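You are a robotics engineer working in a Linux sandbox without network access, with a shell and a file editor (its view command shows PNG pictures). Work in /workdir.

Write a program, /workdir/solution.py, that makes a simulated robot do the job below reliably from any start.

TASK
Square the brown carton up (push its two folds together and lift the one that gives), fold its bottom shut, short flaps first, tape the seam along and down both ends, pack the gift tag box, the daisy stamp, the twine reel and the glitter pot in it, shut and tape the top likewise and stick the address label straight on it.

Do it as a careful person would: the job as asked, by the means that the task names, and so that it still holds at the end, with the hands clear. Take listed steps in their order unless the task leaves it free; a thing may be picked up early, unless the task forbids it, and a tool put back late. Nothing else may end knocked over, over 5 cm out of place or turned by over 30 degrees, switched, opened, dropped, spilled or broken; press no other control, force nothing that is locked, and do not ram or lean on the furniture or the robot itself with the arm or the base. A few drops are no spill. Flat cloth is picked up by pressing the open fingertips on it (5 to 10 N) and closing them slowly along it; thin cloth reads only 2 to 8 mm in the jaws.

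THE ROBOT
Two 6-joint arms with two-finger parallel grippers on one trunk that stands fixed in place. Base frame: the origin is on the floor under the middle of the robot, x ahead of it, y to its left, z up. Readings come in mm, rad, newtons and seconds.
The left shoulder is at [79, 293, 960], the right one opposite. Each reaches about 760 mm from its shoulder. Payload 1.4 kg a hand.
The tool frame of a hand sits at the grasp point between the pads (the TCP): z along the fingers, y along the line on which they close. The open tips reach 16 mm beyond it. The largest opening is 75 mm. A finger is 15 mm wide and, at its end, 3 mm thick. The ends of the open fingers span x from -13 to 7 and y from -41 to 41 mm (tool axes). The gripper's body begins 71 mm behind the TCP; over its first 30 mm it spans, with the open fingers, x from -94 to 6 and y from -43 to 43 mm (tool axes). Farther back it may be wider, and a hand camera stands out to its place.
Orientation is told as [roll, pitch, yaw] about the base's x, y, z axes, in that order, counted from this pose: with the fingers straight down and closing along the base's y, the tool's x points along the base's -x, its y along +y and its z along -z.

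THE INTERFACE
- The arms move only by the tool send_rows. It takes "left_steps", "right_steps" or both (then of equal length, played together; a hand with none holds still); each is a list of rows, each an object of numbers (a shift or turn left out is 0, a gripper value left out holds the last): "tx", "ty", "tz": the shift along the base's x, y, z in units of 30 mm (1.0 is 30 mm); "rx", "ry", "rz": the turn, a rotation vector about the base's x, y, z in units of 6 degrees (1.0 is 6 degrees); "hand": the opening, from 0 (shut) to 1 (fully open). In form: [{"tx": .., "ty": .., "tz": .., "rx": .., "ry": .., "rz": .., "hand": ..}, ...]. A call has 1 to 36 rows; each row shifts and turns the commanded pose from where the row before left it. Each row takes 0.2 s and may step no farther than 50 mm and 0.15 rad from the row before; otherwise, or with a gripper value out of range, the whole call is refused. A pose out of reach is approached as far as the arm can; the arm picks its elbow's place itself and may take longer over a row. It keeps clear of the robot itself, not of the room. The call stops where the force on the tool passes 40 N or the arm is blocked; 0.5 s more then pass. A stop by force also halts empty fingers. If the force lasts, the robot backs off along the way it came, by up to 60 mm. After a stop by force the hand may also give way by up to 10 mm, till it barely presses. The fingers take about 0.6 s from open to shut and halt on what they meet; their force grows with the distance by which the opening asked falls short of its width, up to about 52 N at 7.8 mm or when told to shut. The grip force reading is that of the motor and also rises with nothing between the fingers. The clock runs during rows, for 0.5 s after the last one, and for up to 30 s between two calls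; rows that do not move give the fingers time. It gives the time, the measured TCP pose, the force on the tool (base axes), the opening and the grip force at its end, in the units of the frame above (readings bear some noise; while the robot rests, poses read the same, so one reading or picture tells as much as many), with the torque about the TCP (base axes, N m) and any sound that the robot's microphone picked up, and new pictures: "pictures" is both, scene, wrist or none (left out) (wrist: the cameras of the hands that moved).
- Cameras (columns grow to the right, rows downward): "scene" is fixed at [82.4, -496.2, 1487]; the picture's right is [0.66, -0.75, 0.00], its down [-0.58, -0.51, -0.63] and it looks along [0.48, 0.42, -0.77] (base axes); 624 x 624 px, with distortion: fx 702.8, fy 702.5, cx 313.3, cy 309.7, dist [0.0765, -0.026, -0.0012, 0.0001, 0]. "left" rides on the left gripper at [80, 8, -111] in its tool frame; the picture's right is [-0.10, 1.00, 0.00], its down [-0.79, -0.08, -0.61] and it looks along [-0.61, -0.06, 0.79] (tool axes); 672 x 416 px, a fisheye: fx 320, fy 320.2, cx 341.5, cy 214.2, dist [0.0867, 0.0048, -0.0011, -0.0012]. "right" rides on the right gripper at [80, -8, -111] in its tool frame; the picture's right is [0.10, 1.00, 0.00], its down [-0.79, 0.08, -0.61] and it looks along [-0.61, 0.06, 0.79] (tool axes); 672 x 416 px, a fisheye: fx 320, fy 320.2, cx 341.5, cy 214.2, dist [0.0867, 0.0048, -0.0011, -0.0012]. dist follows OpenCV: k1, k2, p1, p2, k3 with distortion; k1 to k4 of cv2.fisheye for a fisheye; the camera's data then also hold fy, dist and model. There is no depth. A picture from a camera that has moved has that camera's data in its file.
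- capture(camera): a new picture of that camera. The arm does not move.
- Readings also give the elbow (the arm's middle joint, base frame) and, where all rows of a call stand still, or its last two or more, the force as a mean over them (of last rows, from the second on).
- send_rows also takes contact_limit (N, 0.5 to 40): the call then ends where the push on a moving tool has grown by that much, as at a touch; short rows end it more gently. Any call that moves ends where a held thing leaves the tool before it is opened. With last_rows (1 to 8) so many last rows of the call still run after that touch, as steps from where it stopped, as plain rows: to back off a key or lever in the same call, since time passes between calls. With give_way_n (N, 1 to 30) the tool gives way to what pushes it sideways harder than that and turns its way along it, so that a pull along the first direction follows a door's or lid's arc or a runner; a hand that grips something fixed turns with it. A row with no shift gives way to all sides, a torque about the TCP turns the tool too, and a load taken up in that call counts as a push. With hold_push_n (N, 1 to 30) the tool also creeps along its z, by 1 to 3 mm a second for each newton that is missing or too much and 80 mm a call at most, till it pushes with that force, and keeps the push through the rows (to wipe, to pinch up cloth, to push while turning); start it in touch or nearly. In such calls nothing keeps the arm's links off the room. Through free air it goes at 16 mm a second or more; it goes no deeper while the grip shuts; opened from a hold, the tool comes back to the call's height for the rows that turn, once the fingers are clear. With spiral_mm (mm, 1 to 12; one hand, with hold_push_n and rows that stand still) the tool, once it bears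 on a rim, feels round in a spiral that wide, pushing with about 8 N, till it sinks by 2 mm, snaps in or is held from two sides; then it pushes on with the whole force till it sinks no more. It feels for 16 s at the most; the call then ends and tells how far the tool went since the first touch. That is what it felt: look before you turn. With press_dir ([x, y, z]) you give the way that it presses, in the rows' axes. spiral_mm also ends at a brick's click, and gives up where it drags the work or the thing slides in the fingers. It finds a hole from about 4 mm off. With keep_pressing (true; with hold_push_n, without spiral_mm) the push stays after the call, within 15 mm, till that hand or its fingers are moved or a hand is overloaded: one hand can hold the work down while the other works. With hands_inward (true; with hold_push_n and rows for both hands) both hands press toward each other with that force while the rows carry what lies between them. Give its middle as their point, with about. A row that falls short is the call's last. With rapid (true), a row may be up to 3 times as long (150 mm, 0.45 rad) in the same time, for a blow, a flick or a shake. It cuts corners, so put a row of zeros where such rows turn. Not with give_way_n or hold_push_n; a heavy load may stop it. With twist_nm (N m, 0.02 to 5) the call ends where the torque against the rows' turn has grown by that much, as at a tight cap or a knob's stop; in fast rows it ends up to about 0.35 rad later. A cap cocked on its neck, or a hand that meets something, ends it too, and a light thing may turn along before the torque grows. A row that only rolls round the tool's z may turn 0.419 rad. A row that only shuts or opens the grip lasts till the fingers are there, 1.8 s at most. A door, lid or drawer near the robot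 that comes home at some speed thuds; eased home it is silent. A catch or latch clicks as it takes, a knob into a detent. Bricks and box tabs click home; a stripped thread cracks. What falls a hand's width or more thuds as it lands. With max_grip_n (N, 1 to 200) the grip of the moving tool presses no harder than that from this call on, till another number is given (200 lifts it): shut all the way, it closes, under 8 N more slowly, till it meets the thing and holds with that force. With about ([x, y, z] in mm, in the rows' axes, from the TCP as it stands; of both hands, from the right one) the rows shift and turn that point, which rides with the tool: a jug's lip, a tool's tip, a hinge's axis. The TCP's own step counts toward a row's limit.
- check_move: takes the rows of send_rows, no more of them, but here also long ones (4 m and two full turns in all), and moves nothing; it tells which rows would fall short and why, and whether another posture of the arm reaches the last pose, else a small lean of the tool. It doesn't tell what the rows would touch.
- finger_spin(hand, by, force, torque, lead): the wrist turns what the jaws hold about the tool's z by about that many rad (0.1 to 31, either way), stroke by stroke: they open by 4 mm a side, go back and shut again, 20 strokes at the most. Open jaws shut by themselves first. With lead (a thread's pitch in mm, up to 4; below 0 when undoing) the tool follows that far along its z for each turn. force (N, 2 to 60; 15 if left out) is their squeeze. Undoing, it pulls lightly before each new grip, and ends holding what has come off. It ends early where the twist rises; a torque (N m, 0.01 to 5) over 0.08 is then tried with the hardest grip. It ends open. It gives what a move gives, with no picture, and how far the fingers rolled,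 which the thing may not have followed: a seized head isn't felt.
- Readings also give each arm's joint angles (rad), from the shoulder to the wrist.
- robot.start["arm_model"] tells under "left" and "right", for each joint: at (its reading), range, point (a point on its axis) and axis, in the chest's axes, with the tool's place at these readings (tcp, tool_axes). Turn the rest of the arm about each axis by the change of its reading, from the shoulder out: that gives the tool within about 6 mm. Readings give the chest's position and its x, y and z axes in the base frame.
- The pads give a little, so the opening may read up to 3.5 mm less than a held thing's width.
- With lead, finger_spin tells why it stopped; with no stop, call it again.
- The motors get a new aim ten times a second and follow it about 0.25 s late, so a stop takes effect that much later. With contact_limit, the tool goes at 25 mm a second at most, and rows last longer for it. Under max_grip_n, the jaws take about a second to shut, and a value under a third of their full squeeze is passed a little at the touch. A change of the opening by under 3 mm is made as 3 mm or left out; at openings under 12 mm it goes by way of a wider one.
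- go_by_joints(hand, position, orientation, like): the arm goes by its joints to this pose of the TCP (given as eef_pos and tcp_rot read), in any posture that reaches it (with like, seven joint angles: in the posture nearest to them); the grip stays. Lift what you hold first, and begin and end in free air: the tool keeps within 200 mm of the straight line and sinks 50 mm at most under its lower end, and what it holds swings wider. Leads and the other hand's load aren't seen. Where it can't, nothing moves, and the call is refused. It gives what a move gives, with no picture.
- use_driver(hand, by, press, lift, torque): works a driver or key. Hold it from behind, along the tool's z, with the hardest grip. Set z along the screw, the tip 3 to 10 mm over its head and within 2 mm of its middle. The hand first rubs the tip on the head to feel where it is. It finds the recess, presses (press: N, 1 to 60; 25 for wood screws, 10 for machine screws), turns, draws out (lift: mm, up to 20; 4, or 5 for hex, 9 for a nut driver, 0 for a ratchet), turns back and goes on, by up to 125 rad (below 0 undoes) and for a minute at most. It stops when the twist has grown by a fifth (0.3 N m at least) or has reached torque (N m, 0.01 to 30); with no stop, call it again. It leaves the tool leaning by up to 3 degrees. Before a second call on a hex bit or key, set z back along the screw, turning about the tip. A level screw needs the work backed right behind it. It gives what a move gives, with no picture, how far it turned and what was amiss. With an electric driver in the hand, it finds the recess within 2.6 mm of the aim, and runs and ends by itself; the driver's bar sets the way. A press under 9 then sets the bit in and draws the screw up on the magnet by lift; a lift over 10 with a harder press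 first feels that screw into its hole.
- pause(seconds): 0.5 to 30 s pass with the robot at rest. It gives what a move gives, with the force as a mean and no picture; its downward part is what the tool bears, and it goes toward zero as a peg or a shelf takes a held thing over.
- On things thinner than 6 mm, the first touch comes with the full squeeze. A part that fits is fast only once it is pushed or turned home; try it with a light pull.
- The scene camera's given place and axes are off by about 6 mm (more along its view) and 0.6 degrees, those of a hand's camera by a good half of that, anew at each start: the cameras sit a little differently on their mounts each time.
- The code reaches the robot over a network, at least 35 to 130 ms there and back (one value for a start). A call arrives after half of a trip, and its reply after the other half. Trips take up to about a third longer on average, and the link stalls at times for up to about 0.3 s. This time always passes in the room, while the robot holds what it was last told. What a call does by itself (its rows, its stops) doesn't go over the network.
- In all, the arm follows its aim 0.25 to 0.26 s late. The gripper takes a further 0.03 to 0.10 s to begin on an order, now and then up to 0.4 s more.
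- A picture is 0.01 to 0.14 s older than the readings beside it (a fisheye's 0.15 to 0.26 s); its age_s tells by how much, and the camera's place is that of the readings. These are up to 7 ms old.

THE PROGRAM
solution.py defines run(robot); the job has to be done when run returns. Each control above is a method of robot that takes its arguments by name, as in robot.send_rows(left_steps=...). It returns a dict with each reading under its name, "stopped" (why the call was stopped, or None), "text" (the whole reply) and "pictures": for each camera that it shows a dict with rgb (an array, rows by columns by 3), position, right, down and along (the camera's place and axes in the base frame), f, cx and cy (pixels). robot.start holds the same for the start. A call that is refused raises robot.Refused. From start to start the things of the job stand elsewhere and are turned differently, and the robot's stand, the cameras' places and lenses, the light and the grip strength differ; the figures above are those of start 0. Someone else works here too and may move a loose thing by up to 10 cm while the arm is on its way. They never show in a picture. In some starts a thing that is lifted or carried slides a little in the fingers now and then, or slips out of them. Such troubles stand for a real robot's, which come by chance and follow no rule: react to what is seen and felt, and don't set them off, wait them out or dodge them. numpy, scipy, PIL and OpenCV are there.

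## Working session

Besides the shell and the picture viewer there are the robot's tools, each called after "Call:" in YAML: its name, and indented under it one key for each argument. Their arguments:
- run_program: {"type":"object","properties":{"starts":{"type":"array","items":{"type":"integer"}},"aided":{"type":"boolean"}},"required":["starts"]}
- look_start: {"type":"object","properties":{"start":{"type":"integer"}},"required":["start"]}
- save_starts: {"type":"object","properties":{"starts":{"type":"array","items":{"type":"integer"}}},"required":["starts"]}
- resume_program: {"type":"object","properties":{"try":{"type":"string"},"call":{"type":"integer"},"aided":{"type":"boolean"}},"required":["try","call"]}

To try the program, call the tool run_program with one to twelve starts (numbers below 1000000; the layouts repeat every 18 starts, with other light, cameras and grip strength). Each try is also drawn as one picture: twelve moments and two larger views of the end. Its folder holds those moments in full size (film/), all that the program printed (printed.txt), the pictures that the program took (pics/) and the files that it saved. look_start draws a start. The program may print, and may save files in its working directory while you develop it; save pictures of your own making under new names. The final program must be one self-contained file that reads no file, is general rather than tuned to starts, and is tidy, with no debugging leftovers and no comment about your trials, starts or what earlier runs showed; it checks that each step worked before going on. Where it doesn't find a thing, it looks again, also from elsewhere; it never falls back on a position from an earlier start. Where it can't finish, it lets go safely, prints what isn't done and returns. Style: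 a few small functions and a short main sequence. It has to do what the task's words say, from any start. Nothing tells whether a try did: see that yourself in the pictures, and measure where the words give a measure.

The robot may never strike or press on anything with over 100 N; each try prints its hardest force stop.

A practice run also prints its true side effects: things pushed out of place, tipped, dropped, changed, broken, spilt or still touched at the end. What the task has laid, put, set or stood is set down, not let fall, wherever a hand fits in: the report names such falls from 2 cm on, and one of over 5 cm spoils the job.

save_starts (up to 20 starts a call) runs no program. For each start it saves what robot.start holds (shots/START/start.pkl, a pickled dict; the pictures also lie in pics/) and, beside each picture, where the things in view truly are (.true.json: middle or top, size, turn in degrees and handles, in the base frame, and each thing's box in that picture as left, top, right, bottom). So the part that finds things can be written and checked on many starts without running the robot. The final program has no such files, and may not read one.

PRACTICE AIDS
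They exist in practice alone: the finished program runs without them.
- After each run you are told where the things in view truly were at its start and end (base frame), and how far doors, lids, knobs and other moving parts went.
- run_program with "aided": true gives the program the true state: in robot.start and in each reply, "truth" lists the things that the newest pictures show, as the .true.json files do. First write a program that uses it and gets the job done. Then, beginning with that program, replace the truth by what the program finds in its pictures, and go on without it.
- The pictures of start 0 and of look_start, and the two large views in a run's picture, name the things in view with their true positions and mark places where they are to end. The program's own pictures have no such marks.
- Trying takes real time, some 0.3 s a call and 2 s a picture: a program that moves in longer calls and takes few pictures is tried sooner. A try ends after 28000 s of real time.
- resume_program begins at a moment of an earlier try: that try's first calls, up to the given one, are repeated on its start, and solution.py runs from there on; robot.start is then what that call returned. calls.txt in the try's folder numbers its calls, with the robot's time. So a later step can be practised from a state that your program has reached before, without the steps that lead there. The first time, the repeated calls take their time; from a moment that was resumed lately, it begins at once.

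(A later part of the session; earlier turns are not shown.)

```bash
cd /workdir; cat src/b_room.py src/c_rig.py
```

```text
# ---------------------------------------------------------------- keeping clear

# Balls (x, y, z, radius) that cover the arm: one open finger, the hand, the wrist and the two long links.
FINGER = vec([-7, 2, 13, 3], [3, 2, 13, 3], [-13, 3, 3, 4], [2, 3, 3, 5], [-21, 5, -9, 6], [1, 5, -9, 6], [-10, 6, -16, 7],
             [-33, 7, -25, 8], [-1, 7, -25, 8], [-18, 8, -32, 9], [-48, 10, -42, 11], [-3, 10, -42, 11], [-26, 12, -52, 13],
             [-80, 13, -62, 14], [-56, 14, -62, 15], [-6, 14, -62, 15])
HAND = vec(*[[x, y, -78, 18] for x in (-79, -44, -9) for y in (-30, 0, 30)], [-84, 0, -102, 16], [-44, 0, -108, 31], [-44, 0, -138, 31],
           [0, 0, -124, 9], [20, 0, -124, 9], [40, 0, -124, 9], [60, 0, -124, 9], [87, 0, -123, 22])
WRIST = vec([0, 0, 0, 42], [45, 0, 10, 42], [55, 0, 65, 45])
FOREARM = vec([0, 0, 0, 50], [60, 0, 55, 40], [120, 0, 60, 38], [180, 0, 60, 38])
UPPER_ARM = vec([0, 0, 70, 45], [0, 0, 135, 45], [0, 0, 200, 45])


def balls(arm, q, opening=None):
    """Centres and radii of the balls that cover an arm and what it holds."""
    parts = {6: np.vstack([FINGER, FINGER * (1, -1, 1, 1), HAND, arm.held]), 3: WRIST, 2: FOREARM, 1: UPPER_ARM}
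    frames = arm.frames(q)
    centres = [part[:, :3] @ np.swapaxes(frames[k][..., :3, :3], -1, -2) + frames[k][..., None, :3, 3] for k, part in parts.items()]
    apart = 37.5 * np.asarray(arm.opening if opening is None else opening)[..., None, None] * frames[6][..., None, :3, 1]
    centres[0][..., :32, :] += apart * np.repeat((1, -1), 16)[:, None]
    return np.concatenate(centres, -2), np.concatenate([part[:, 3] for part in parts.values()])


def block(T, low, high):
    """A box between two corners in a frame."""
    low, high = vec(*low), vec(*high)
    return inv(T @ pose((low + high) / 2)).astype(np.float32), np.abs(high - low).astype(np.float32) / 2


def distances(points, blocks):
    """Signed distance of each point from the nearest block."""
    points, least = points.astype(np.float32), np.float32(1e3)
    for T, half in blocks:
        beyond = np.abs(points @ np.swapaxes(T[..., :3, :3], -1, -2) + T[..., None, :3, 3]) - half
        outside = np.maximum(beyond, 0)
        deepest = np.maximum(np.maximum(beyond[..., 0], beyond[..., 1]), beyond[..., 2])
        least = np.minimum(least, np.sqrt(np.einsum("...i,...i", outside, outside)) + np.minimum(deepest, 0))
    return least


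def arm_blocks(arm, T=None, opening=None):
    """Blocks that cover an arm, for the other one to avoid."""
    frames = arm.frames(arm.joints(arm.goal if T is None else T)[0])
    wide = 37.5 * (arm.opening if opening is None else opening)
    return [block(frames[6], (-25, -wide - 8, -12), (8, wide + 8, 16)), block(frames[6], (-55, -wide - 20, -45), (8, wide + 20, -12)),
            block(frames[6], (-94, -wide - 30, -112), (8, wide + 30, -45)), block(frames[6], (-75, -30, -166), (-13, 30, -112)),
            block(frames[6], (-13, -20, -142), (105, 20, -104)), block(frames[3], (-38, -38, -38), (98, 38, 105)),
            block(frames[2], (-40, -38, 0), (245, 38, 98)), block(frames[1], (-45, -45, 0), (45, 45, 300))]


def room_left(arm, q, blocks, opening=None, touching=False):
    """The least gap between an arm and the blocks. At work, the fingertips may touch and the rest needs ever more room."""
    centres, radii = balls(arm, q, opening)
    if touching:
        radii = radii + np.r_[np.tile(np.clip((4 - FINGER[:, 2]) * 0.1, -8, 6) - 12 * (FINGER[:, 2] > 0), 2), np.full(len(radii) - 32, 6)]
    return (distances(centres, blocks) - radii).min(-1)


def orientations(step=15):
    """Tool axes in all directions that point level or downward, each at all rolls."""
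    leans = [turn(Z, spin) @ turn(Y, -lean) @ turn(Z, -spin) for lean in range(0, 106, step * 2 // 3)
             for spin in np.linspace(0, 360, int(360 / step * np.sin(np.radians(lean))) + 1, endpoint=False)]
    return (np.array(leans)[:, None] @ turn(Z, np.arange(0, 360, step)) @ DOWN).reshape(-1, 3, 3)


ORIENTATIONS = orientations()


def rate(arm, paths, blocks, opening=None, touching=True):
    """Marks for paths (path, step, pose) by their distance from the joints' limits and from things: below 0 is no good."""
    q, margin = arm.joints(paths)
    marks = (margin.min(1) - 0.04) * 60
    marks[np.abs(np.diff(q, axis=1)).max((1, 2), initial=0) > 1.5] = -99
    good = marks > 0
    if good.any():
        gaps = room_left(arm, q[good], blocks, opening, touching).min(1)
        worst = np.minimum(marks[good], gaps)
        marks[good] = np.where(worst < 0, worst, 1 / (1 / (marks[good] + 1e-3) + 1 / (np.abs(gaps) + 1e-3) + 0.05))
    return marks


def route(arm, goal, blocks, want=14):
    """Joint angles on a clear way from where the arm is to the goal: direct, or by one or two places in between."""
    start, end = arm.joints(arm.goal)[0], arm.joints(goal)[0]
    ends = room_left(arm, np.array([start, end]), blocks)
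    shares, spread = np.linspace(0, 1, 17)[:, None], 0

    def clear(a, b):
        q = a[..., None, :] + shares * (b - a)[..., None, :]
        need = np.minimum(*[least - 2 + 40 * np.abs(q - at).max(-1) for least, at in zip(ends, (start, end))])
        return (room_left(arm, q, blocks) > np.minimum(need, want * (1 - spread))).all(-1)

    if clear(start, end):
        return [end]
    rng = np.random.default_rng(0)
    for spread in (0.1, 0.2, 0.3, 0.45, 0.6):
        hands = arm.frames(start + rng.choice((0, 0, 0.2, 0.5, 0.8, 1, 1), (240, 1)) * (end - start))[-1]
        lifts = rng.normal(0, 100 * spread, (240, 3)) + rng.random((240, 1)) * (120 + 300 * spread) * Z
        turns = Rotation.from_rotvec(rng.normal(0, spread, (240, 3))).as_matrix()
        vias, margin = arm.joints(pose(lifts) @ hands @ pose(-60 * rng.random((240, 1)) * Z, turns))
        vias = vias[margin > 0.08]
        vias = vias[room_left(arm, vias, blocks) > want * (1 - spread)]
        firsts, lasts = vias[clear(start, vias)], vias[clear(vias, end)]
        ways = [(a, b) for a in firsts for b in lasts]
        ways.sort(key=lambda way: np.linalg.norm(np.diff([start, *way, end], axis=0) * (2, 2, 2, 1, 1, 0.5), axis=1).sum())
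        for a, b in ways[:80]:
            if clear(a, b):
                return [a, b, end]
    raise Trouble(f"the {arm.side} arm found no clear way")


# ---------------------------------------------------------------- moving

def between(A, B, share):
    R = Rotation.from_rotvec(share * rotvec(B[:3, :3] @ A[:3, :3].T)).as_matrix() @ A[:3, :3]
    return pose(A[:3, 3] + share * (B[:3, 3] - A[:3, 3]), R)


def gap(A, B):
    """Distance (mm) and angle (degrees) from one pose to another."""
    return np.linalg.norm(B[:3, 3] - A[:3, 3]), np.degrees(np.linalg.norm(rotvec(B[:3, :3] @ A[:3, :3].T)))


def row(A, B, opening):
    step = [*(B[:3, 3] - A[:3, 3]) / 30, *np.degrees(rotvec(B[:3, :3] @ A[:3, :3].T)) / 6, opening]
    return dict(zip(("tx", "ty", "tz", "rx", "ry", "rz", "hand"), map(float, step)))


class Rig:
    """The robot with both arms."""

    def __init__(self, robot):
        self.robot = robot
        self.left, self.right = self.arms = Arm("left"), Arm("right")
        self.mat = self.scene_camera = None
        self.room = {}
        self.take(robot.start)

    def take(self, reply):
        self.reply = reply
        for arm in self.arms:
            arm.read(reply)

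    def play(self, tracks, **options):
        """Sends poses, one a row, for one or both arms. Returns why it was stopped, if it was."""
        rows = {arm: [] for arm in tracks}
        for poses in zip(*tracks.values()):
            n = int(np.max([gap(arm.aim, T) / vec(48, 8.3) for arm, T in zip(tracks, poses)])) + 1
            for arm, T in zip(tracks, poses):
                rows[arm] += [row(between(arm.aim, T, k / n), between(arm.aim, T, (k + 1) / n), arm.opening) for k in range(n)]
                arm.aim = T
        for first in range(0, len(rows[arm]), 36):
            self.take(self.robot.send_rows(**{arm.side + "_steps": rows[arm][first:first + 36] for arm in tracks}, **options))
            if self.reply["stopped"]:
                for arm in tracks:
                    arm.push = np.zeros(3)
                    arm.accept()
                    arm.aim = arm.reading
                return self.reply["stopped"]
        return None

    def follow(self, paths, speed=30, **options):
        """Moves arms through true poses, each alone or with the force to push with, at speed mm a row."""
        tracks = {arm: [] for arm in paths}
        for goals in zip(*paths.values()):
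            goals = [goal if isinstance(goal, tuple) else (goal, np.zeros(3)) for goal in goals]
            far = np.max([(*gap(arm.goal, T), np.linalg.norm(push - arm.push)) for arm, (T, push) in zip(paths, goals)], axis=0)
            n = int(max(far[0] / speed, far[1] / min(speed / 3, 6.5), far[2] / 3)) + 1
            for arm, (T, push) in zip(paths, goals):
                start, before = arm.goal, arm.push
                tracks[arm] += [arm.command(between(start, T, k / n), before + (push - before) * k / n) for k in range(1, n + 1)]
        for arm in tracks:
            worst = min(tracks[arm], key=arm.margin)
            if arm.margin(worst) < -0.05:
                note("OUT OF REACH", arm.side, arm.margin(worst), worst[:3, 3], arm.joints(worst)[0])
        return self.play(tracks, **options)

    def move(self, goals, speed=30, within=None):
        """Moves hands through free air, and goes on correcting till they are within so many mm."""
        for _ in range(4):
            stopped = self.follow({arm: [T] for arm, T in goals.items()}, speed)
            for arm in goals:
                arm.accept()
            if stopped or not within or all(gap(arm.goal, T)[0] < within for arm, T in goals.items()):
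                return stopped

    def work(self, paths, speed=10, within=5, most=7):
        """Follows paths of (pose, push) against a resistance, mending each push by up to so many newtons as the hand lags."""
        extras = {arm: np.zeros(3) for arm in paths}
        for goals in zip(*paths.values()):
            for _ in range(3):
                stopped = self.follow({arm: [(T, push + extras[arm])] for arm, (T, push) in zip(paths, goals)}, speed)
                if stopped:
                    raise Trouble(f"a hand was stopped at work: {stopped}")
                lags = {arm: arm.lag() for arm in paths}
                for arm, (_, more) in lags.items():
                    extras[arm] = (extras[arm] + 0.8 * more) / max(np.linalg.norm(extras[arm] + 0.8 * more) / most, 1)
                if all(np.linalg.norm(short) < within for short, _ in lags.values()):
                    break
            brief(self, *[x for arm in paths for x in (arm.side[0], lags[arm][0], arm.push)])
        return max(np.linalg.norm(short) for short, _ in lags.values())

    def other(self, arm):
        return self.arms[arm is self.left]

    def around(self, arm, *things):
        """All that an arm has to keep clear of: the room, the other arm and these blocks."""
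        return [part for group in self.room.values() for part in group] + arm_blocks(self.other(arm)) + list(things)

    def travel(self, arm, goal, things=(), speed=40, within=None):
        """Takes a hand to a pose by a clear way."""
        q, path = arm.joints(arm.goal)[0], []
        for via in route(arm, goal, self.around(arm, *things)):
            count = int(np.abs(via - q).max() / 0.04) + 1
            poses = arm.frames(q + (via - q) * np.linspace(0, 1, count + 1)[1:, None])[-1]
            for T, following in zip(poses, [*poses[1:], None]):
                far = following is None or gap(path[-1] if path else arm.goal, following) / vec(speed, 6.5)
                if np.max(far) >= 1:
                    path.append(T)
            q = via
        stopped = self.follow({arm: path}, speed)
        arm.accept()
        if stopped:
            raise Trouble(f"the {arm.side} arm was stopped on its way: {stopped}")
        if within and gap(arm.goal, goal)[0] > within:
            self.move({arm: goal}, within=within)

    def grip(self, openings, rows=3, **options):
        for arm, opening in openings.items():
            arm.opening = opening
        return self.play({arm: [arm.aim] * rows for arm in openings}, **options)

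    def park(self, *arms):
        self.move({arm: pose((270, -arm.sign * 300, 1010), turn(Y, -15) @ DOWN) for arm in arms}, speed=45)

    def rest(self, arm, things=()):
        """Takes a hand out of the way: to the clear place that lies farthest to its own side."""
        poses = np.array([pose(arm.base, turn(Z, -arm.sign * out)) @ pose((220, 0, 70), turn(Y, -20) @ DOWN) for out in range(60, -21, -10)])
        gaps = room_left(arm, arm.joints(poses)[0], self.around(arm, *things))
        self.travel(arm, poses[np.argmax(np.minimum(gaps, 40))], things)

    def look(self, arm=None):
        if arm is None:
            return View(self.robot.capture(camera="scene")["pictures"]["scene"], self.scene_camera)
        self.take(self.robot.pause(seconds=0.5))
        view = View(self.robot.capture(camera=arm.side)["pictures"][arm.side])
        view.T = arm.camera(view, arm.reading)
        return view
```

```bash
cd /workdir; cat src/d_mat.py src/e_cal.py src/e_find.py
```

```text
# ---------------------------------------------------------------- the cutting mat as a measuring target

MAT = vec(200, 230)
GRID = 20.0


def hsv(rgb):
    """Hue in degrees, saturation and value from 0 to 1."""
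    return cv2.split(cv2.cvtColor(cv2.GaussianBlur(rgb, (3, 3), 0).astype(np.float32) / 255, cv2.COLOR_RGB2HSV))


def green(view):
    h, s, v = hsv(view.rgb)
    return ((h > 115) & (h < 178) & (s > 0.17) & (v > 0.08)).astype(np.float32)


def largest(mask):
    count, labels, sizes, _ = cv2.connectedComponentsWithStats(mask.astype(np.uint8))
    return labels == 1 + np.argmax(sizes[1:, cv2.CC_STAT_AREA]) if count > 1 else np.zeros(mask.shape, bool)


def grid_marks(view, mat, reach):
    """Where the mat's lines show: points on them, their normals, and the pixels at which they were found."""
    nx, ny = np.round(MAT / GRID - 1, 1)
    xs, ys = GRID * np.arange(-nx, nx + 0.1), GRID * np.arange(-ny, ny + 0.1)
    points = [(x, y + GRID / 2, 0) for x in xs for y in ys[:-1]]
    normals = [X] * len(points)
    points += [(x + GRID / 2, y, 0) for x in xs[:-1] for y in ys]
    normals += [Y] * (len(points) - len(normals))
    points, normals = np.array(points), np.array(normals)
    across = np.arange(-reach - 3, reach + 3.01, 0.5)
    along = np.cross(Z, normals)[:, None, None] * np.linspace(-6, 6, 9)[:, None]
    patch = apply(mat, points[:, None, None] + normals[:, None, None] * across[:, None, None] + along)
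    clear = view.sample(green(view), patch).mean((1, 2)) > 0.97
    light = np.log(view.sample(view.rgb.astype(np.float32).sum(2), patch).mean(2) + 1)
    light = cv2.GaussianBlur(light, (0, 0), 1.2, sigmaY=0.01)
    ridge = light[:, 6:-6] - (light[:, :-12] + light[:, 12:]) / 2
    top = np.clip(ridge.argmax(1), 1, ridge.shape[1] - 2)
    a, b, c = (ridge[np.arange(len(top)), top + k] for k in (-1, 0, 1))
    offset = across[6:-6][top] + 0.25 * (a - c) / np.minimum(a - 2 * b + c, -1e-6)
    found, beside = (view.project(apply(mat, points + normals * (offset[:, None] + k))) for k in (0, GRID))
    good = clear & (b > 0.02) & (b >= a) & (b >= c) & (np.linalg.norm(found - beside, axis=1) > 7)
    return apply(mat, points[good]), normals[good] @ mat[:3, :3].T, found[good]


def line_errors(view, T, points, normals, pixels):
    """Pixel distances of found marks from the lines on which they belong."""
    at = view.project(points, T)
    tangent = unit(view.project(points + np.cross(Z, normals), T) - at + 1e-9)
    return (pixels - at)[:, 0] * tangent[:, 1] - (pixels - at)[:, 1] * tangent[:, 0]


def lock_on_grid(view, mat, reaches=(7, 4, 3)):
    """Moves the view's camera till the grid fits. Returns the marks that fit."""
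    for reach in reaches:
        marks = grid_marks(view, mat, reach)
        if len(marks[0]) < 25:
            return None

        def errors(six):
            return np.r_[line_errors(view, view.T @ nudge(six), *marks), six[:3] / 40, six[3:] * 10]

        fit = least_squares(errors, np.zeros(6), loss="cauchy", f_scale=reach / 6, x_scale=[1, 1, 1, 0.003, 0.003, 0.003])
        view.T = view.T @ nudge(fit.x)
    good = np.abs(fit.fun[:-6]) < 1.0
    return [part[good] for part in marks] if good.sum() >= 25 and good.mean() > 0.7 else None


def find_mat(view):
    """The mat's pose, with x pointing away from the robot. Corrects the view's camera by the grid."""
    xs, ys = np.arange(0, 1100, 2.0), np.arange(-700, 800, 2.0)
    seen = view.rectify(green(view), pose((0, 0, TABLE)), xs, ys) > 0.5
    seen = cv2.morphologyEx(seen.astype(np.uint8), cv2.MORPH_OPEN, np.ones((3, 3)))
    rows, cols = np.nonzero(seen)
    if len(rows) < 3000:
        return None
    points = np.column_stack([xs[cols], ys[rows]])[::3]
    best = 0, None
    for degrees in np.arange(-70, 70, 0.5):
        R = turn(Z, degrees)[:2, :2]
        score, middle = 0, []
        for values, half in zip((points @ R).T, MAT.astype(int)):
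            counts = np.bincount((values + 1500).astype(int), minlength=3000).astype(float)
            rise = np.convolve(counts, np.r_[np.ones(6), -2 * np.ones(6)], "same")
            fall = np.convolve(counts, np.r_[-2 * np.ones(6), np.ones(6)], "same")
            both = rise[:-2 * half] + fall[2 * half:]
            score += both.max()
            middle.append(both.argmax() + half - 1500)
        if score > best[0]:
            best = score, flat_pose(*R @ middle, degrees)
    mat = best[1]
    if not lock_on_grid(view, mat):
        return None
    slip = view.told @ inv(view.T)
    yaw = flat_pose(0, 0, heading(slip), 0)
    moved = np.mean([apply(slip, p) - apply(yaw, p) for p in (mat[:3, 3], view.T[:3, 3])], axis=0)
    back = pose(moved * (1, 1, 0), yaw[:3, :3])
    view.T = back @ view.T
    return back @ mat


def tan(view):
    h, s, v = hsv(view.rgb)
    return ((h > 15) & (h < 55) & (s > 0.24) & (v > 0.2)).astype(np.float32)


def mat_map(view, mat):
    """The table seen from above, 2 mm a pixel: 1 on the bare mat, -1 off it, 0 where unknown."""
    span = np.arange(-500, 500, 2.0)
    chart = view.rectify(green(view) - tan(view), mat, span, span)
    chart[np.abs(span) > MAT[1]] = -1
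    chart[:, np.abs(span) > MAT[0]] = -1
    return chart


def catch_grid(view, mat, doubt):
    """Tries tilts, turns and heights of the camera till the mat's lines fall on one lattice, and shifts that onto the grid."""
    light = np.log(view.rgb.astype(np.float32).sum(2) + 1)
    ridge = cv2.GaussianBlur(light, (0, 0), 0.8) - cv2.GaussianBlur(light, (0, 0), 2.5)
    T = inv(mat) @ view.T
    rows, cols = np.nonzero((ridge > 0.012) & (cv2.erode(green(view), np.ones((11, 11))) > 0))
    if len(rows) < 300:
        return False
    rays = view.rays(np.column_stack([cols, rows])) @ mat[:3, :3]
    rays = rays[-rays[:, 2] > T[2, 3] / 520]
    rays = rays[::len(rays) // 700 + 1].astype(np.float32)
    tilts, best = np.arange(-doubt, doubt + 0.1), (-1,)
    trials = [(turn(Z, yaw), T[2, 3] + lift) for yaw in tilts[::2] for lift in range(-21, 22, 7)]
    spread = np.float32([R[:2, :2] * height * 2 * np.pi / GRID for R, height in trials])
    for R in (turn(X, a) @ turn(Y, b) for a in tilts for b in tilts):
        d = rays @ R.T.astype(np.float32)
        phase = spread @ (d[:, :2] / -d[:, 2:]).T
        waves = np.cos(phase).sum(2) + 1j * np.sin(phase).sum(2)
        k = np.abs(waves).sum(1).argmax()
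        if np.abs(waves[k]).sum() > best[0]:
            best = np.abs(waves[k]).sum(), trials[k][0] @ R, trials[k][1], np.angle(waves[k])
    _, R, height, phase = best
    place = T[:2, 3] + wrap(MAT - phase * GRID / (2 * np.pi) - T[:2, 3], GRID)
    view.T = mat @ pose((*place, height), R @ T[:3, :3])
    return True


def choose_cell(view, mat, chart):
    """Shifts the camera by whole cells to where the mat's outline fits the chart."""
    kind = (green(view) - tan(view))[2::4, 2::4]
    rows, cols = np.nonzero(kind)
    hits = apply(inv(mat), view.at_height(np.column_stack([cols, rows]) * 4 + 2, TABLE))[:, :2]
    shifts = [GRID * vec(i, j) for i in range(-2, 3) for j in range(-2, 3)]
    scores = [ndimage.map_coordinates(chart, ((hits + shift + 500) / 2).T[::-1], order=0) @ kind[rows, cols] for shift in shifts]
    view.T = pose(mat[:3, :2] @ shifts[np.argmax(scores)]) @ view.T


def lock_hand_view(view, mat, chart):
    """Finds a hand camera's true pose from the mat. Returns the marks that fit, or None."""
    if not catch_grid(view, mat, 8):
        return None
    choose_cell(view, mat, chart)
    marks = lock_on_grid(view, mat, (5, 3, 3))
    return marks if marks and len(marks[0]) > 60 and line_errors(view, view.T, *marks).std() < 0.33 else None


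def survey_poses(rig, arm, mount):
    """Hand poses of varied posture from which the camera sees the bare part of the mat."""
    poses = []
    for tilt, swing, roll, height in ((5, 0, 0, 270), (10, 25, 55, 250), (25, -10, 85, 300), (0, -25, 30, 230),
                                      (30, 0, -10, 330), (5, -25, -55, 250), (20, 15, -85, 290), (0, 25, -30, 230)):
        options = []
        for more in range(0, 50, 5):
            for spot in ((60, 0), (60, 100), (60, -100), (0, 0), (0, 130), (0, -130), (-80, 130), (-80, -130)):
                target = apply(rig.mat, (*spot, 0))
                R = turn(Z, arm.bearing(target)) @ turn(Y, -tilt - more) @ turn(X, swing) @ turn(Z, roll) @ DOWN
                look = R @ mount[:3, :3] @ unit(vec(0, -0.3, 1))
                T = pose(target + look * height / max(-look[2], 0.5) * -1 - R @ mount[:3, 3], R)
                if arm.margin(T) > 0.12 and T[2, 3] > TABLE + 110 and apply(inv(rig.mat), T[:3, 3])[0] < 60 and T[0, 3] > 220:
                    options.append((more + np.hypot(spot[0] - 60, spot[1]) / 8, T))
        if options:
            poses.append(min(options, key=lambda option: option[0])[1])
    return poses


def fit_arm(arm, shots, mat, chart):
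    """Fits the arm's errors to its pictures of the mat. Returns how many of them agree with the fit."""
    shots = [(view, reading) for view, reading in shots if lock_hand_view(view, mat, chart)]

    def misses(x):
        offs = [inv(view.T) @ arm.camera(view, reading, x * SPREAD) for view, reading in shots]
        return np.reshape([np.r_[T[:3, 3] / 0.6, rotvec(T[:3, :3]) / 0.002] for T in offs], (-1, 6))

    x = np.zeros(len(SPREAD))
    for loss in ("soft_l1", "linear"):
        x = least_squares(lambda x: np.r_[misses(x).ravel(), x], x, loss=loss, max_nfev=25).x
        note(np.linalg.norm(misses(x), axis=1))
        shots = [shot for shot, miss in zip(shots, misses(x)) if np.linalg.norm(miss) < 7]
    arm.errors = x * SPREAD
    return len(shots)


def calibrate(rig):
    """Measures the scene camera and both arms against the mat."""
    rig.park(*rig.arms)
    scene = rig.look()
    rig.mat = find_mat(scene)
    if rig.mat is None:
        raise Trouble("the cutting mat was not found")
    rig.scene_camera = scene.T
    chart = mat_map(scene, rig.mat)
    for arm in rig.arms:
        mount = inv(arm.reading) @ rig.look(arm).told
        shots = []
        for T in survey_poses(rig, arm, mount):
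            rig.move({arm: T}, speed=45)
            shots.append((rig.look(arm), arm.reading))
        agree = fit_arm(arm, shots, rig.mat, chart)
        note(arm.side, len(shots), agree, np.degrees(arm.errors[:6]), arm.errors[6:9], arm.errors[12:15])
        if agree < 4:
            raise Trouble(f"the {arm.side} arm could not be measured against the mat")
        rig.park(arm)


# ---------------------------------------------------------------- finding things with flat tops

def box(x0, x1, y0, y1):
    return vec([x0, y0], [x1, y0], [x1, y1], [x0, y1])


def disc(radius, at=(0, 0)):
    return at + radius * turn(Z, np.arange(0, 360, 10))[:, :2, 0]


def coloured(view, hues=(0, 360), saturations=(0, 1), values=(0, 1)):
    mask = np.ones(view.rgb.shape[:2], bool)
    for channel, (low, high) in zip(hsv(view.rgb), (hues, saturations, values)):
        mask &= (channel >= low) & (channel <= high)
    return mask


def match(view, layers, guess, reach, angles, step, rim=8):
    """The pose near a guess in which level outlines, each (mask, height, corners), fit best, and how well: 1 is perfect."""
    size = int((max(np.linalg.norm(corners, axis=1).max() for *_, corners in layers) + rim) / step) + 1
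    span = step * np.arange(-size - int(reach / step), size + int(reach / step) + 1)
    charts = [view.rectify(2 * mask.astype(np.float32) - 1, guess @ pose(height * Z), span, span) for mask, height, _ in layers]
    ring = cv2.getStructuringElement(cv2.MORPH_ELLIPSE, (2 * int(rim / step) + 1,) * 2)
    scores = np.zeros((len(angles), *[len(span) - 2 * size] * 2), np.float32)
    for k, angle in enumerate(angles):
        for chart, (*_, corners) in zip(charts, layers):
            shape = np.zeros((2 * size + 1,) * 2, np.uint8)
            cv2.fillPoly(shape, [np.int32(16 * (corners @ turn(Z, angle)[:2, :2].T / step + size))], 255, cv2.LINE_AA, 4)
            shape = shape.astype(np.float32) / 255
            stamp = 2 * shape - cv2.dilate(shape, ring) - 0.7 * cv2.erode(shape, ring)
            scores[k] += cv2.matchTemplate(chart, stamp / np.abs(stamp).sum(), cv2.TM_CCORR) / len(layers)
    top = np.unravel_index(scores.argmax(), scores.shape)
    nearby = tuple(slice(max(i - 3, 0), i + 4) for i in top)
    k, row, column = np.array(ndimage.center_of_mass(np.maximum(scores[nearby] - scores[top] + 0.02, 0))) + [part.start for part in nearby]
    return guess @ flat_pose(span[size] + step * column, span[size] + step * row, np.interp(k, range(len(angles)), angles), 0), scores[top]


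def gun_layers(view):
    blue, orange = coloured(view, (195, 290), (0.1, 1), (0.12, 1)), coloured(view, (12, 45), (0.55, 1), (0.25, 1))
    return [(blue, 27, disc(37, (37, 12))), (blue, 14, box(-153, -20, -28, -4)), (blue | orange, 10, disc(56, (37, 12)))]


def label_layers(view):
    value = hsv(view.rgb)[2]
    return [(cv2.morphologyEx(np.uint8(coloured(view, saturations=(0, 0.3), values=(0.5, 1))), cv2.MORPH_CLOSE, np.ones((7, 7))) > 0, 0, box(-57, 57, -38, 38))]


def tray_layers(view):
    return [(~(tan(view) > 0) & ~(green(view) > 0), 6, box(-90, 90, -90, 90))]


def flat_layers(view):
    return [(green(view) == 0, 4, vec([-127, 100], [-51, 100], [-51, 105], [51, 105], [51, 100], [127, 100], [127, -250], [51, -250], [51, -255], [-51, -255],
                                      [-51, -250], [-127, -250]) + (0, 75))]


def find_leaflet(view, mat):
    """The frame of the leaflet's lower edge."""
    xs, ys = np.arange(90, 300, 2.0), np.arange(-120, 160, 5.0)
    white = view.rectify(coloured(view, saturations=(0, 0.22), values=(0.4, 1)).astype(np.float32), mat, xs, ys)
    edge = xs[np.argmax(cv2.blur(white, (5, 1)) > 0.7, axis=1)] - 3
    slope, place = stats.siegelslopes(edge, ys)
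    return mat @ flat_pose(place, 0, -np.degrees(np.arctan(slope)), 0)
```

```bash
cd /workdir; cat src/f_carton.py src/g_gun.py
```

```text
# ---------------------------------------------------------------- the carton

HALF = vec(78.5, 108.5, 51)
BOARD, FLAP = 3.5, 76.0
PANELS = list(itertools.product(("short", "long"), (1, -1)))


class Carton:
    """The opened carton. Its frame sits in the middle: x across the seam, y along it, z to the end that is worked on."""

    def __init__(self, T, shear=0.0, folds=None):
        self.T, self.shear = T, shear
        self.folds = folds or {(kind, side, end): 0.0 for kind, side in PANELS for end in (1, -1)}

    def moved(self, T=None, shear=None):
        return Carton(self.T if T is None else T, self.shear if shear is None else shear, dict(self.folds))

    def wall(self, kind, side):
        """A wall's frame: x along it, y out of its outer face, z to the end that is worked on."""
        slant = turn(Z, self.shear)
        if kind == "short":
            return self.T @ pose(side * (HALF[1] - BOARD / 2) * Y, slant @ turn(Z, 90 - 90 * side))
        return self.T @ pose(slant @ X * side * (HALF[0] - BOARD / 2), turn(Z, -90 * side))

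    def flap(self, kind, side, angle=None, end=1):
        """A flap's frame: x along its crease, y out of its outer face, z to its free edge."""
        crease = pose((HALF[2] - 4 * (kind == "short")) * Z, turn(X, self.folds[kind, side, end] if angle is None else angle))
        return self.wall(kind, side) @ pose(R=turn(Y, 90 - 90 * end)) @ crease

    def blocks(self, but=()):
        parts = []
        for kind, side in PANELS:
            wide = HALF[0 if kind == "short" else 1]
            parts.append(block(self.wall(kind, side), (-wide, -2, -HALF[2]), (wide, 2, HALF[2] - 4)))
            parts += [block(self.flap(kind, side, end=end), (5 - wide, -2, 0), (wide - 5, 2, FLAP))
                      for end in (1, -1) if end < 0 or (kind, side) not in but]
        return parts


def lying(front, shear):
    """The carton on its side, given the place of the wall that lies on the mat."""
    return Carton(front @ pose(BOARD / 2 * Z, turn(Y, -90)) @ pose(turn(Z, shear) @ X * (HALF[0] - BOARD / 2)), shear)


def best(rig, arm, paths, things, opening, cost=0):
    """The mark and the path of the best of many paths for a hand at work."""
    marks = rate(arm, paths, [part for group in rig.room.values() for part in group] + list(things), opening)
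    merits = np.where(marks > 0, 100 + marks - cost, marks)
    k = np.argmax(merits)
    note("choose", arm.side, (marks > 0).sum(), "of", len(marks), "mark", marks[k].round(1), "cost", np.round(100 + marks[k] - merits[k], 1), "along", paths[k, 1, :3, 2] * 100, "cam", paths[k, 1, :3, 0] * 100)
    return merits[k], paths[k]


def choose(rig, arm, paths, things, opening, cost=0):
    merit, path = best(rig, arm, paths, things, opening, cost)
    if merit <= 0:
        raise Trouble(f"the {arm.side} hand cannot get at its work")
    return path


def near(wanted, degrees):
    """The tool axes within an angle of the wanted ones, and how far off each is."""
    offs = np.degrees(np.linalg.norm(rotvec(ORIENTATIONS @ wanted.T), axis=1))
    return np.concatenate([[wanted], ORIENTATIONS[offs < degrees]]), np.r_[0, offs[offs < degrees]]


def open_up(rig, front):
    """Pushes the two folds of the flat carton together and raises the one that gives."""
    left, right = rig.arms
    angles = vec(2, 2, 2, 2, 4, 12, 24, 35, 48, 62, 78, 97, 70, 45, 25)
    pushes = vec(0, 0, 4, 12, 24, 25, 22, 12, 6, 3, 2, 2, 0, 0, 0)
    late = np.interp(np.maximum.accumulate(angles), (47, 97), (0, 1))
    fronts = front @ pose(-60 * late[:, None] * Y)
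    folds = (fronts @ pose((0, -105, BOARD), turn(X, -angles)) @ pose(-153.5 * Y))[:, :3, 3]
    tips = folds - np.r_[16, 14, np.full(11, 8), 20, 35][:, None] * front[:3, 1] + np.r_[45, np.interp(angles[1:], (2, 60), (-6, -10))][:, None] * Z
    stops = (fronts @ pose(vec([0, 118, 55], [0, 115, 5], *[[0, 109, 1 + 14 * (share > 0)] for share in late[2:]])))[:, :3, 3]
    leans = np.arange(-20, 61, 5.0)
    axes = front[:3, :3] @ turn(Y, -leans) @ facing((0, -0.17, -1), Y)
    plans = {right: choose(rig, right, tip_at(tips, axes[:, None]), [], 0, np.abs(leans) / 5)}
    axes, offs = near(front[:3, :3] @ facing((0.4, -0.45, -1), -X), 50)
    paths = tip_at(stops, turn(front[:3, 0], -18 * late) @ axes[:, None])
    plans[left] = choose(rig, left, paths, lying(fronts, angles - 90).blocks(), 0, offs / 3)
    rig.grip({left: 0, right: 0})
    for arm in rig.arms:
        rig.travel(arm, plans[arm][0], [block(front, (-127, -255, 0), (127, 105, 8))])
    rig.move({arm: plans[arm][1] for arm in rig.arms}, speed=15, within=1.5)
    forces = {right: pushes[:, None] * (front[:3, :3] @ turn(X, -angles / 3) @ Y),
              left: -(0.9 * pushes[:, None] + 1) * front[:3, 1] - 7 * (late[:, None] == 0) * Z}
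    rig.follow({left: [(plans[left][2], forces[left][2])]}, speed=5)
    for part, speed in ((slice(2, 5), 4), (slice(5, 8), 4), (slice(8, 9), 4), (slice(9, 12), 6), (slice(12, None), 15)):
        stopped = rig.follow({arm: list(zip(plans[arm][part], forces[arm][part])) for arm in rig.arms}, speed)
        state(rig, f"open {stopped and stopped[:50]}")
    rig.move({arm: pose(40 * Z - 25 * arm.sign * front[:3, 1]) @ plans[arm][-1] for arm in rig.arms})


def stand_up(rig, carton, goal):
    """Takes the lying carton by its upper flap and rolls it upright over its far lower edge."""
    edge = inv(carton.T) @ carton.flap("long", -1, 0, end=-1) @ pose(FLAP * Z)
    edge = pose(edge[:3, 3])
    tilts = vec(0, 0, 0, 12, 25, 38, 48, 58, 68, 79, 90, 90)
    start = carton.T @ edge @ pose(R=turn(Y, 90))
    stages = carton.moved(np.array([between(start, goal @ edge, min(tilt / 48, 1)) @ pose(R=turn(Y, tilt - 90)) @ inv(edge) for tilt in tilts]))
    paths, costs = [], []
    for first, last, along, yaw, roll in itertools.product((-15, -25, -35, -45), (-10, 0, 10), (-40, 0, 40), range(-50, 51, 10), (0, 180)):
        flaps = stages.flap("long", 1, first + (last - first) * tilts / 90)
        flaps[:3] = pose(vec([-45, 0, 8], [-10, 0, -0.5 * abs(first)], [0, 0, 0]) @ start[:3, :3].T) @ flaps[:3]
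        flaps[-1] = flaps[-1] @ pose((0, 0, 65))
        paths.append(flaps @ pose((along, 0, 42), turn(Y, yaw) @ turn(X, 180) @ turn(Z, roll)))
        costs.append((abs(first) + abs(last) + abs(along) / 2 + abs(yaw) / 2) / 12)
    options = {arm: best(rig, arm, np.array(paths), stages.blocks(but=[("long", 1)]), np.r_[0.8, 0.8, np.zeros(8), 0.6, 0.6], np.array(costs)) for arm in rig.arms}
    arm = max(options, key=lambda arm: options[arm][0])
    merit, plan = options[arm]
    if merit <= 0:
        raise Trouble("no hand can stand the carton up")
    rig.rest(rig.other(arm), carton.blocks())
    rig.grip({arm: 0.8})
    rig.travel(arm, plan[0], carton.blocks(), within=2)
    rig.follow({arm: plan[1:3]}, speed=10)
    rig.grip({arm: 0}, rows=5)
    snap(rig, "pinched")
    rig.follow({arm: plan[3:7]}, speed=12)
    snap(rig, "half")
    rig.follow({arm: [(T, -1.5 * Z) for T in plan[7:-1]]}, speed=12)
    snap(rig, "up")
    rig.follow({arm: plan[-2:-1]})
    rig.grip({arm: 0.6})
    rig.move({arm: plan[-1]}, speed=15)
    carton.T = goal


def pinches(rig, arm, stages, kind, side, things=()):
    """A way to take an upright flap from above and to keep hold of it through the carton's stages, and to let go."""
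    paths, costs = [], []
    middle = 0 if kind == "short" else side * arm.sign * 55
    for bend, height, along, yaw, roll in itertools.product((0, -7, -14), (52, 62), (-30, -15, 0, 15, 30), range(-50, 51, 10), (0, 180)):
        grips = stages.flap(kind, side, bend * np.clip(stages.shear / 40, 0, 1)) @ pose((middle + along, 0, height), turn(Y, yaw) @ turn(X, 180) @ turn(Z, roll))
        grips[[0, -1]] = grips[[0, -1]] @ pose(-55 * Z)
        paths.append(grips)
        costs.append((abs(along) + abs(yaw) / 2 - 2 * bend + height) / 12)
    return choose(rig, arm, np.array(paths), [*stages.blocks(but=[(kind, side)]), *things], np.r_[0.5, 0.5, np.zeros(len(grips) - 4), 0.5, 0.5], np.array(costs))


def square(rig, carton, spot, over=57):
    """Takes both short flaps, bends the carton past square so that it stays square, and sets it on the spot."""
    shears = np.r_[[carton.shear] * 2, np.linspace(carton.shear, over, 7), over / 2, 0, 0, 0]
    places = [carton.T] * 2 + [pose(10 * Z) @ spot @ pose(R=turn(Z, -shear / 2)) for shear in shears[2:-2]] + [pose(-3 * Z) @ spot] * 2
    stages = carton.moved(np.array(places), shears)
    plans = {arm: pinches(rig, arm, stages, "short", -arm.sign) for arm in rig.arms}
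    rig.grip({arm: 0.5 for arm in plans})
    for arm, plan in plans.items():
        rig.travel(arm, plan[0], carton.blocks(), within=2)
    rig.follow({arm: plan[1:2] for arm, plan in plans.items()}, speed=12)
    rig.grip({arm: 0 for arm in plans}, rows=5)
    snap(rig, "both")
    rig.follow({arm: plan[2:9] for arm, plan in plans.items()}, speed=12)
    snap(rig, "over")
    rig.follow({arm: plan[9:-1] for arm, plan in plans.items()}, speed=12)
    snap(rig, "square")
    carton.T, carton.shear = spot, 0.0
    return plans


def hold_flap(rig, arm, carton, kind, side):
    """Pinches an upright flap, to hold the carton by."""
    plan = pinches(rig, arm, carton.moved(np.array([carton.T] * 4)), kind, side, arm_blocks(rig.other(arm)))
    rig.grip({arm: 0.5})
    rig.travel(arm, plan[0], carton.blocks(), within=2)
    rig.move({arm: plan[1]}, speed=12)
    rig.grip({arm: 0}, rows=5)
    arm.accept()


def let_go(rig, arm, opening=0.5, back=55):
    """Opens the fingers and draws the hand back along them."""
    rig.follow({arm: [arm.goal]})
    rig.grip({arm: opening})
    rig.move({arm: arm.goal @ pose(-back * Z)}, speed=15)


def sweep(rig, arm, carton, kind, side, angles, radius, things):
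    """The best way for shut fingers to come to a flap, to sweep it through these angles and to draw back."""
    frames, paths, costs = carton.flap(kind, side, angles), [], []
    ends = ORIENTATIONS[ORIENTATIONS[:, 2, 2] < (-0.8 if kind == "short" else -0.5)]
    for along, lean in itertools.product((-25, 0, 25) if kind == "short" else (0,), (0, 20, 35, 50)):
        axes = turn(frames[0, :3, 0], -lean * (1 - angles / angles.max())) @ ends[:, None]
        points = (frames @ pose(vec([along, 20, radius + 15], *[[along, 2, radius]] * (len(angles) - 2), [along, 22, radius])))[:, :3, 3]
        path, slopes = touch(points, frames[:, :3, 1], axes)
        rises = -np.einsum("nki,ki->nk", axes[..., 2], frames[:, :3, 2])
        path[..., :3, 3] += (np.maximum(-slopes, 0) * (FLAP - radius) / np.maximum(rises, 0.3))[..., None] * frames[:, :3, 1]
        paths.append(path)
        costs.append(abs(along) / 8 + (40 if kind == "short" else 4) * np.maximum(0.25 - slopes[:, 1:4], 0).max(1) + 10 * np.maximum(0.1 - slopes[:, 5:], 0).max(1))
    stages = carton.moved()
    stages.folds[kind, side, 1] = angles + (2 if kind == "short" else 6)
    return choose(rig, arm, np.concatenate(paths), stages.blocks() + things, 0, np.concatenate(costs))


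def fold(rig, arm, carton, kind, side, press, backed=True):
    """Sweeps a flap over and lets its crease set, while the other hand holds the carton down. Returns the way back."""
    to, radius = (150, 58) if kind == "short" else (90, 65)
    angles = np.r_[0, np.linspace(0, to, int(to / 16) + 1), to * 0.75, to * 0.6]
    plan, other = sweep(rig, arm, carton, kind, side, angles, radius, arm_blocks(rig.other(arm))), rig.other(arm)
    rig.grip({arm: 0})
    rig.travel(arm, plan[0], carton.blocks(), within=2)
    pushes = -carton.flap(kind, side, angles)[:, :3, 1] * np.interp(angles, (0, 15, 90), (0, 3.5, 4.5))[:, None]
    backing = (2 * carton.wall(kind, side)[:3, 1] - pushes * (1, 1, 0)) * backed - press * Z
    rig.work({arm: list(zip(plan, pushes))[1:-2], other: [(other.goal, push) for push in backing[1:-2]]})
    rig.take(rig.robot.pause(seconds=5))
    snap(rig, "folded")
    carton.folds[kind, side, 1] = 0.59 * to
    return plan[-2:]


def fold_end(rig, carton, first):
    """Folds the four upper flaps, the short ones first. The second hand begins with its short flap in a pinch."""
    second = rig.other(first)
    rig.follow({first: fold(rig, first, carton, "short", -first.sign, 6)}, speed=12)
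    truth_frame(rig)
    hold_flap(rig, first, carton, "long", -1)
    let_go(rig, second)
    checkpoint(rig, "one")
    rig.follow({second: fold(rig, second, carton, "short", -second.sign, 8)}, speed=12)
    truth_frame(rig)
    checkpoint(rig, "shorts")
    back = fold(rig, second, carton, "long", 1, 6)
    carton.folds["long", 1, 1] = 90
    rig.follow({second: [(second.goal, -10 * Z)]})
    let_go(rig, first)
    truth_frame(rig)
    rig.follow({first: fold(rig, first, carton, "long", -1, 12, False), second: back}, speed=12)
    carton.folds["long", 1, 1] = 53


def fold_long(rig, carton, far):
    """Sweeps both long flaps shut at once, so that the pushes cancel, and lets their creases set."""
    angles = vec(0, 0, 15, 30, 45, 60, 75, 90, 68, 50)
    plans, things = {}, []
    for arm, side in ((far, 1), (rig.other(far), -1)):
        plans[arm] = sweep(rig, arm, carton, "long", side, angles, 58, things)
        things = arm_blocks(arm, plans[arm], 0)
    rig.grip({arm: 0 for arm in plans})
    for arm, plan in plans.items():
        rig.travel(arm, plan[0], carton.blocks(), within=2)
    forces = np.interp(angles, (0, 15, 90), (0, 3, 4.5))[:, None]
    rig.work({arm: list(zip(plans[arm], -forces * carton.flap("long", side, angles)[:, :3, 1]))[1:-2] for arm, side in zip(plans, (1, -1))}, within=7)
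    rig.take(rig.robot.pause(seconds=5))
    snap(rig, "folded")
    rig.follow({arm: plan[-2:] for arm, plan in plans.items()}, speed=12)
    carton.folds["long", 1, 1] = carton.folds["long", -1, 1] = 53


# ---------------------------------------------------------------- the tape gun

ROLLER, ROLL = vec(142, -48, 0), vec(37, 12, 0)
GUN = vec(*[[x, -16, 0, 19] for x in range(-140, -20, 25)], *[[37 + 28 * np.cos(a), 12 + 28 * np.sin(a), 0, 32] for a in np.arange(7) * 0.9],
          [100, 0, 0, 27], [120, -30, 14, 14], [120, -30, -14, 14], [142, -48, 14, 13], [142, -48, -14, 13])


def gun_blocks(T):
    return [block(T, (-153, -27, -29), (-20, -5, 16)), block(T @ pose(ROLL), (-52, -45, -29), (52, 52, 29)), block(T, (80, -60, -29), (154, 30, 27))]


def gun_grip(at, lean, side):
    """The hand's pose on the handle, in the gun's frame: leaning toward the roll, the camera on the roll's side or not."""
    return pose((at, -16, -6), facing(turn(Y, -lean) @ -Z, side * X))


def gun_on_seam(y, z, degrees):
    """The gun's pose in the carton's frame, with its roller at y, z and its nose pointing at an angle from the seam."""
    nose = turn(X, degrees) @ Y
    R = np.column_stack([nose, np.cross(nose, X), -X])
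    return pose(vec(0, y, z) - R @ ROLLER, R)


def hold_gun(arm, grip, weight=4.0):
    """Tells the arm that it holds the gun by this grip."""
    arm.held = np.column_stack([apply(inv(grip), GUN[:, :3]), GUN[:, 3]])
    arm.weight, arm.weight_at, arm.point = weight, apply(inv(grip), (25, 0, 0)), apply(inv(grip), ROLLER)


def hold_nothing(arm):
    arm.held, arm.weight, arm.point = np.zeros((0, 4)), 0.0, TIP


def seam_path(down=45):
    """The roller's way up the right end, along the seam and down the left end: gun poses and the faces' normals, in the carton's frame."""
    top, end, stops = HALF[2] + 2.5, HALF[1], []
    for y, z, normal, degrees in ([-end - 25, top - down, 180, 268], [-end, top - down, 180, 268], [-end, top - down / 2, 180, 268], [-end, top, 180, 265],
                                  [-end, top, 150, 260], [-end, top, 120, 255], [-end, top, 90, 250], [-end + 30, top, 90, 244], [-end + 70, top, 90, 238],
                                  [0, top, 90, 232], [end - 60, top, 90, 226], [end, top, 90, 220], [end, top, 60, 218], [end, top, 30, 216], [end, top, 0, 215],
                                  [end, top - down / 2, 0, 215], [end, top - down, 0, 215], [end, top - down, 0, 240], [end + 30, top - down, 0, 240]):
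        out = turn(X, normal) @ Y
        stops.append((gun_on_seam(y + 12 * out[1], z + 12 * out[2], degrees), out))
    return [np.array(part) for part in zip(*stops)]


def lift_gun(rig, place, grip, things):
    arm = rig.right
    rig.grip({arm: 0.7})
    rig.travel(arm, pose(60 * Z) @ place @ grip, things + gun_blocks(place))
    rig.move({arm: place @ grip}, speed=15, within=1.5)
    rig.grip({arm: 0}, rows=6)
    hold_gun(arm, grip)
    rig.move({arm: pose(30 * Z) @ place @ grip}, speed=10)


def lay_gun(rig, place, grip):
    arm = rig.right
    rig.move({arm: pose(25 * Z) @ place @ grip}, speed=15)
    rig.move({arm: place @ grip}, speed=6)
    hold_nothing(arm)
    let_go(rig, arm, 0.7, 60)


def hold_seam(rig, carton, y, press):
    """Closes both long flaps with the left hand's open fingers and presses on them."""
    arm, leans = rig.left, np.arange(20, 61, 5.0)
    axes = carton.T[:3, :3] @ turn(X, -leans) @ facing(-Z, Y)
    points = apply(carton.T, [(0, y, HALF[2] + 2 + up) for up in (65, 30, 15, 0)])
    paths = touch(points, Z, axes[:, None])[0]
    shut = carton.moved()
    shut.folds["long", 1, 1] = shut.folds["long", -1, 1] = 90
    plan = choose(rig, arm, paths, shut.blocks(), 1, np.abs(leans - 40) / 5)
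    rig.grip({arm: 1})
    rig.travel(arm, plan[0], carton.blocks(), within=2)
    rig.work({arm: list(zip([*plan[1:], plan[-1]], -vec(2, 6, 10, press)[:, None] * Z))})
    carton.folds = shut.folds
```

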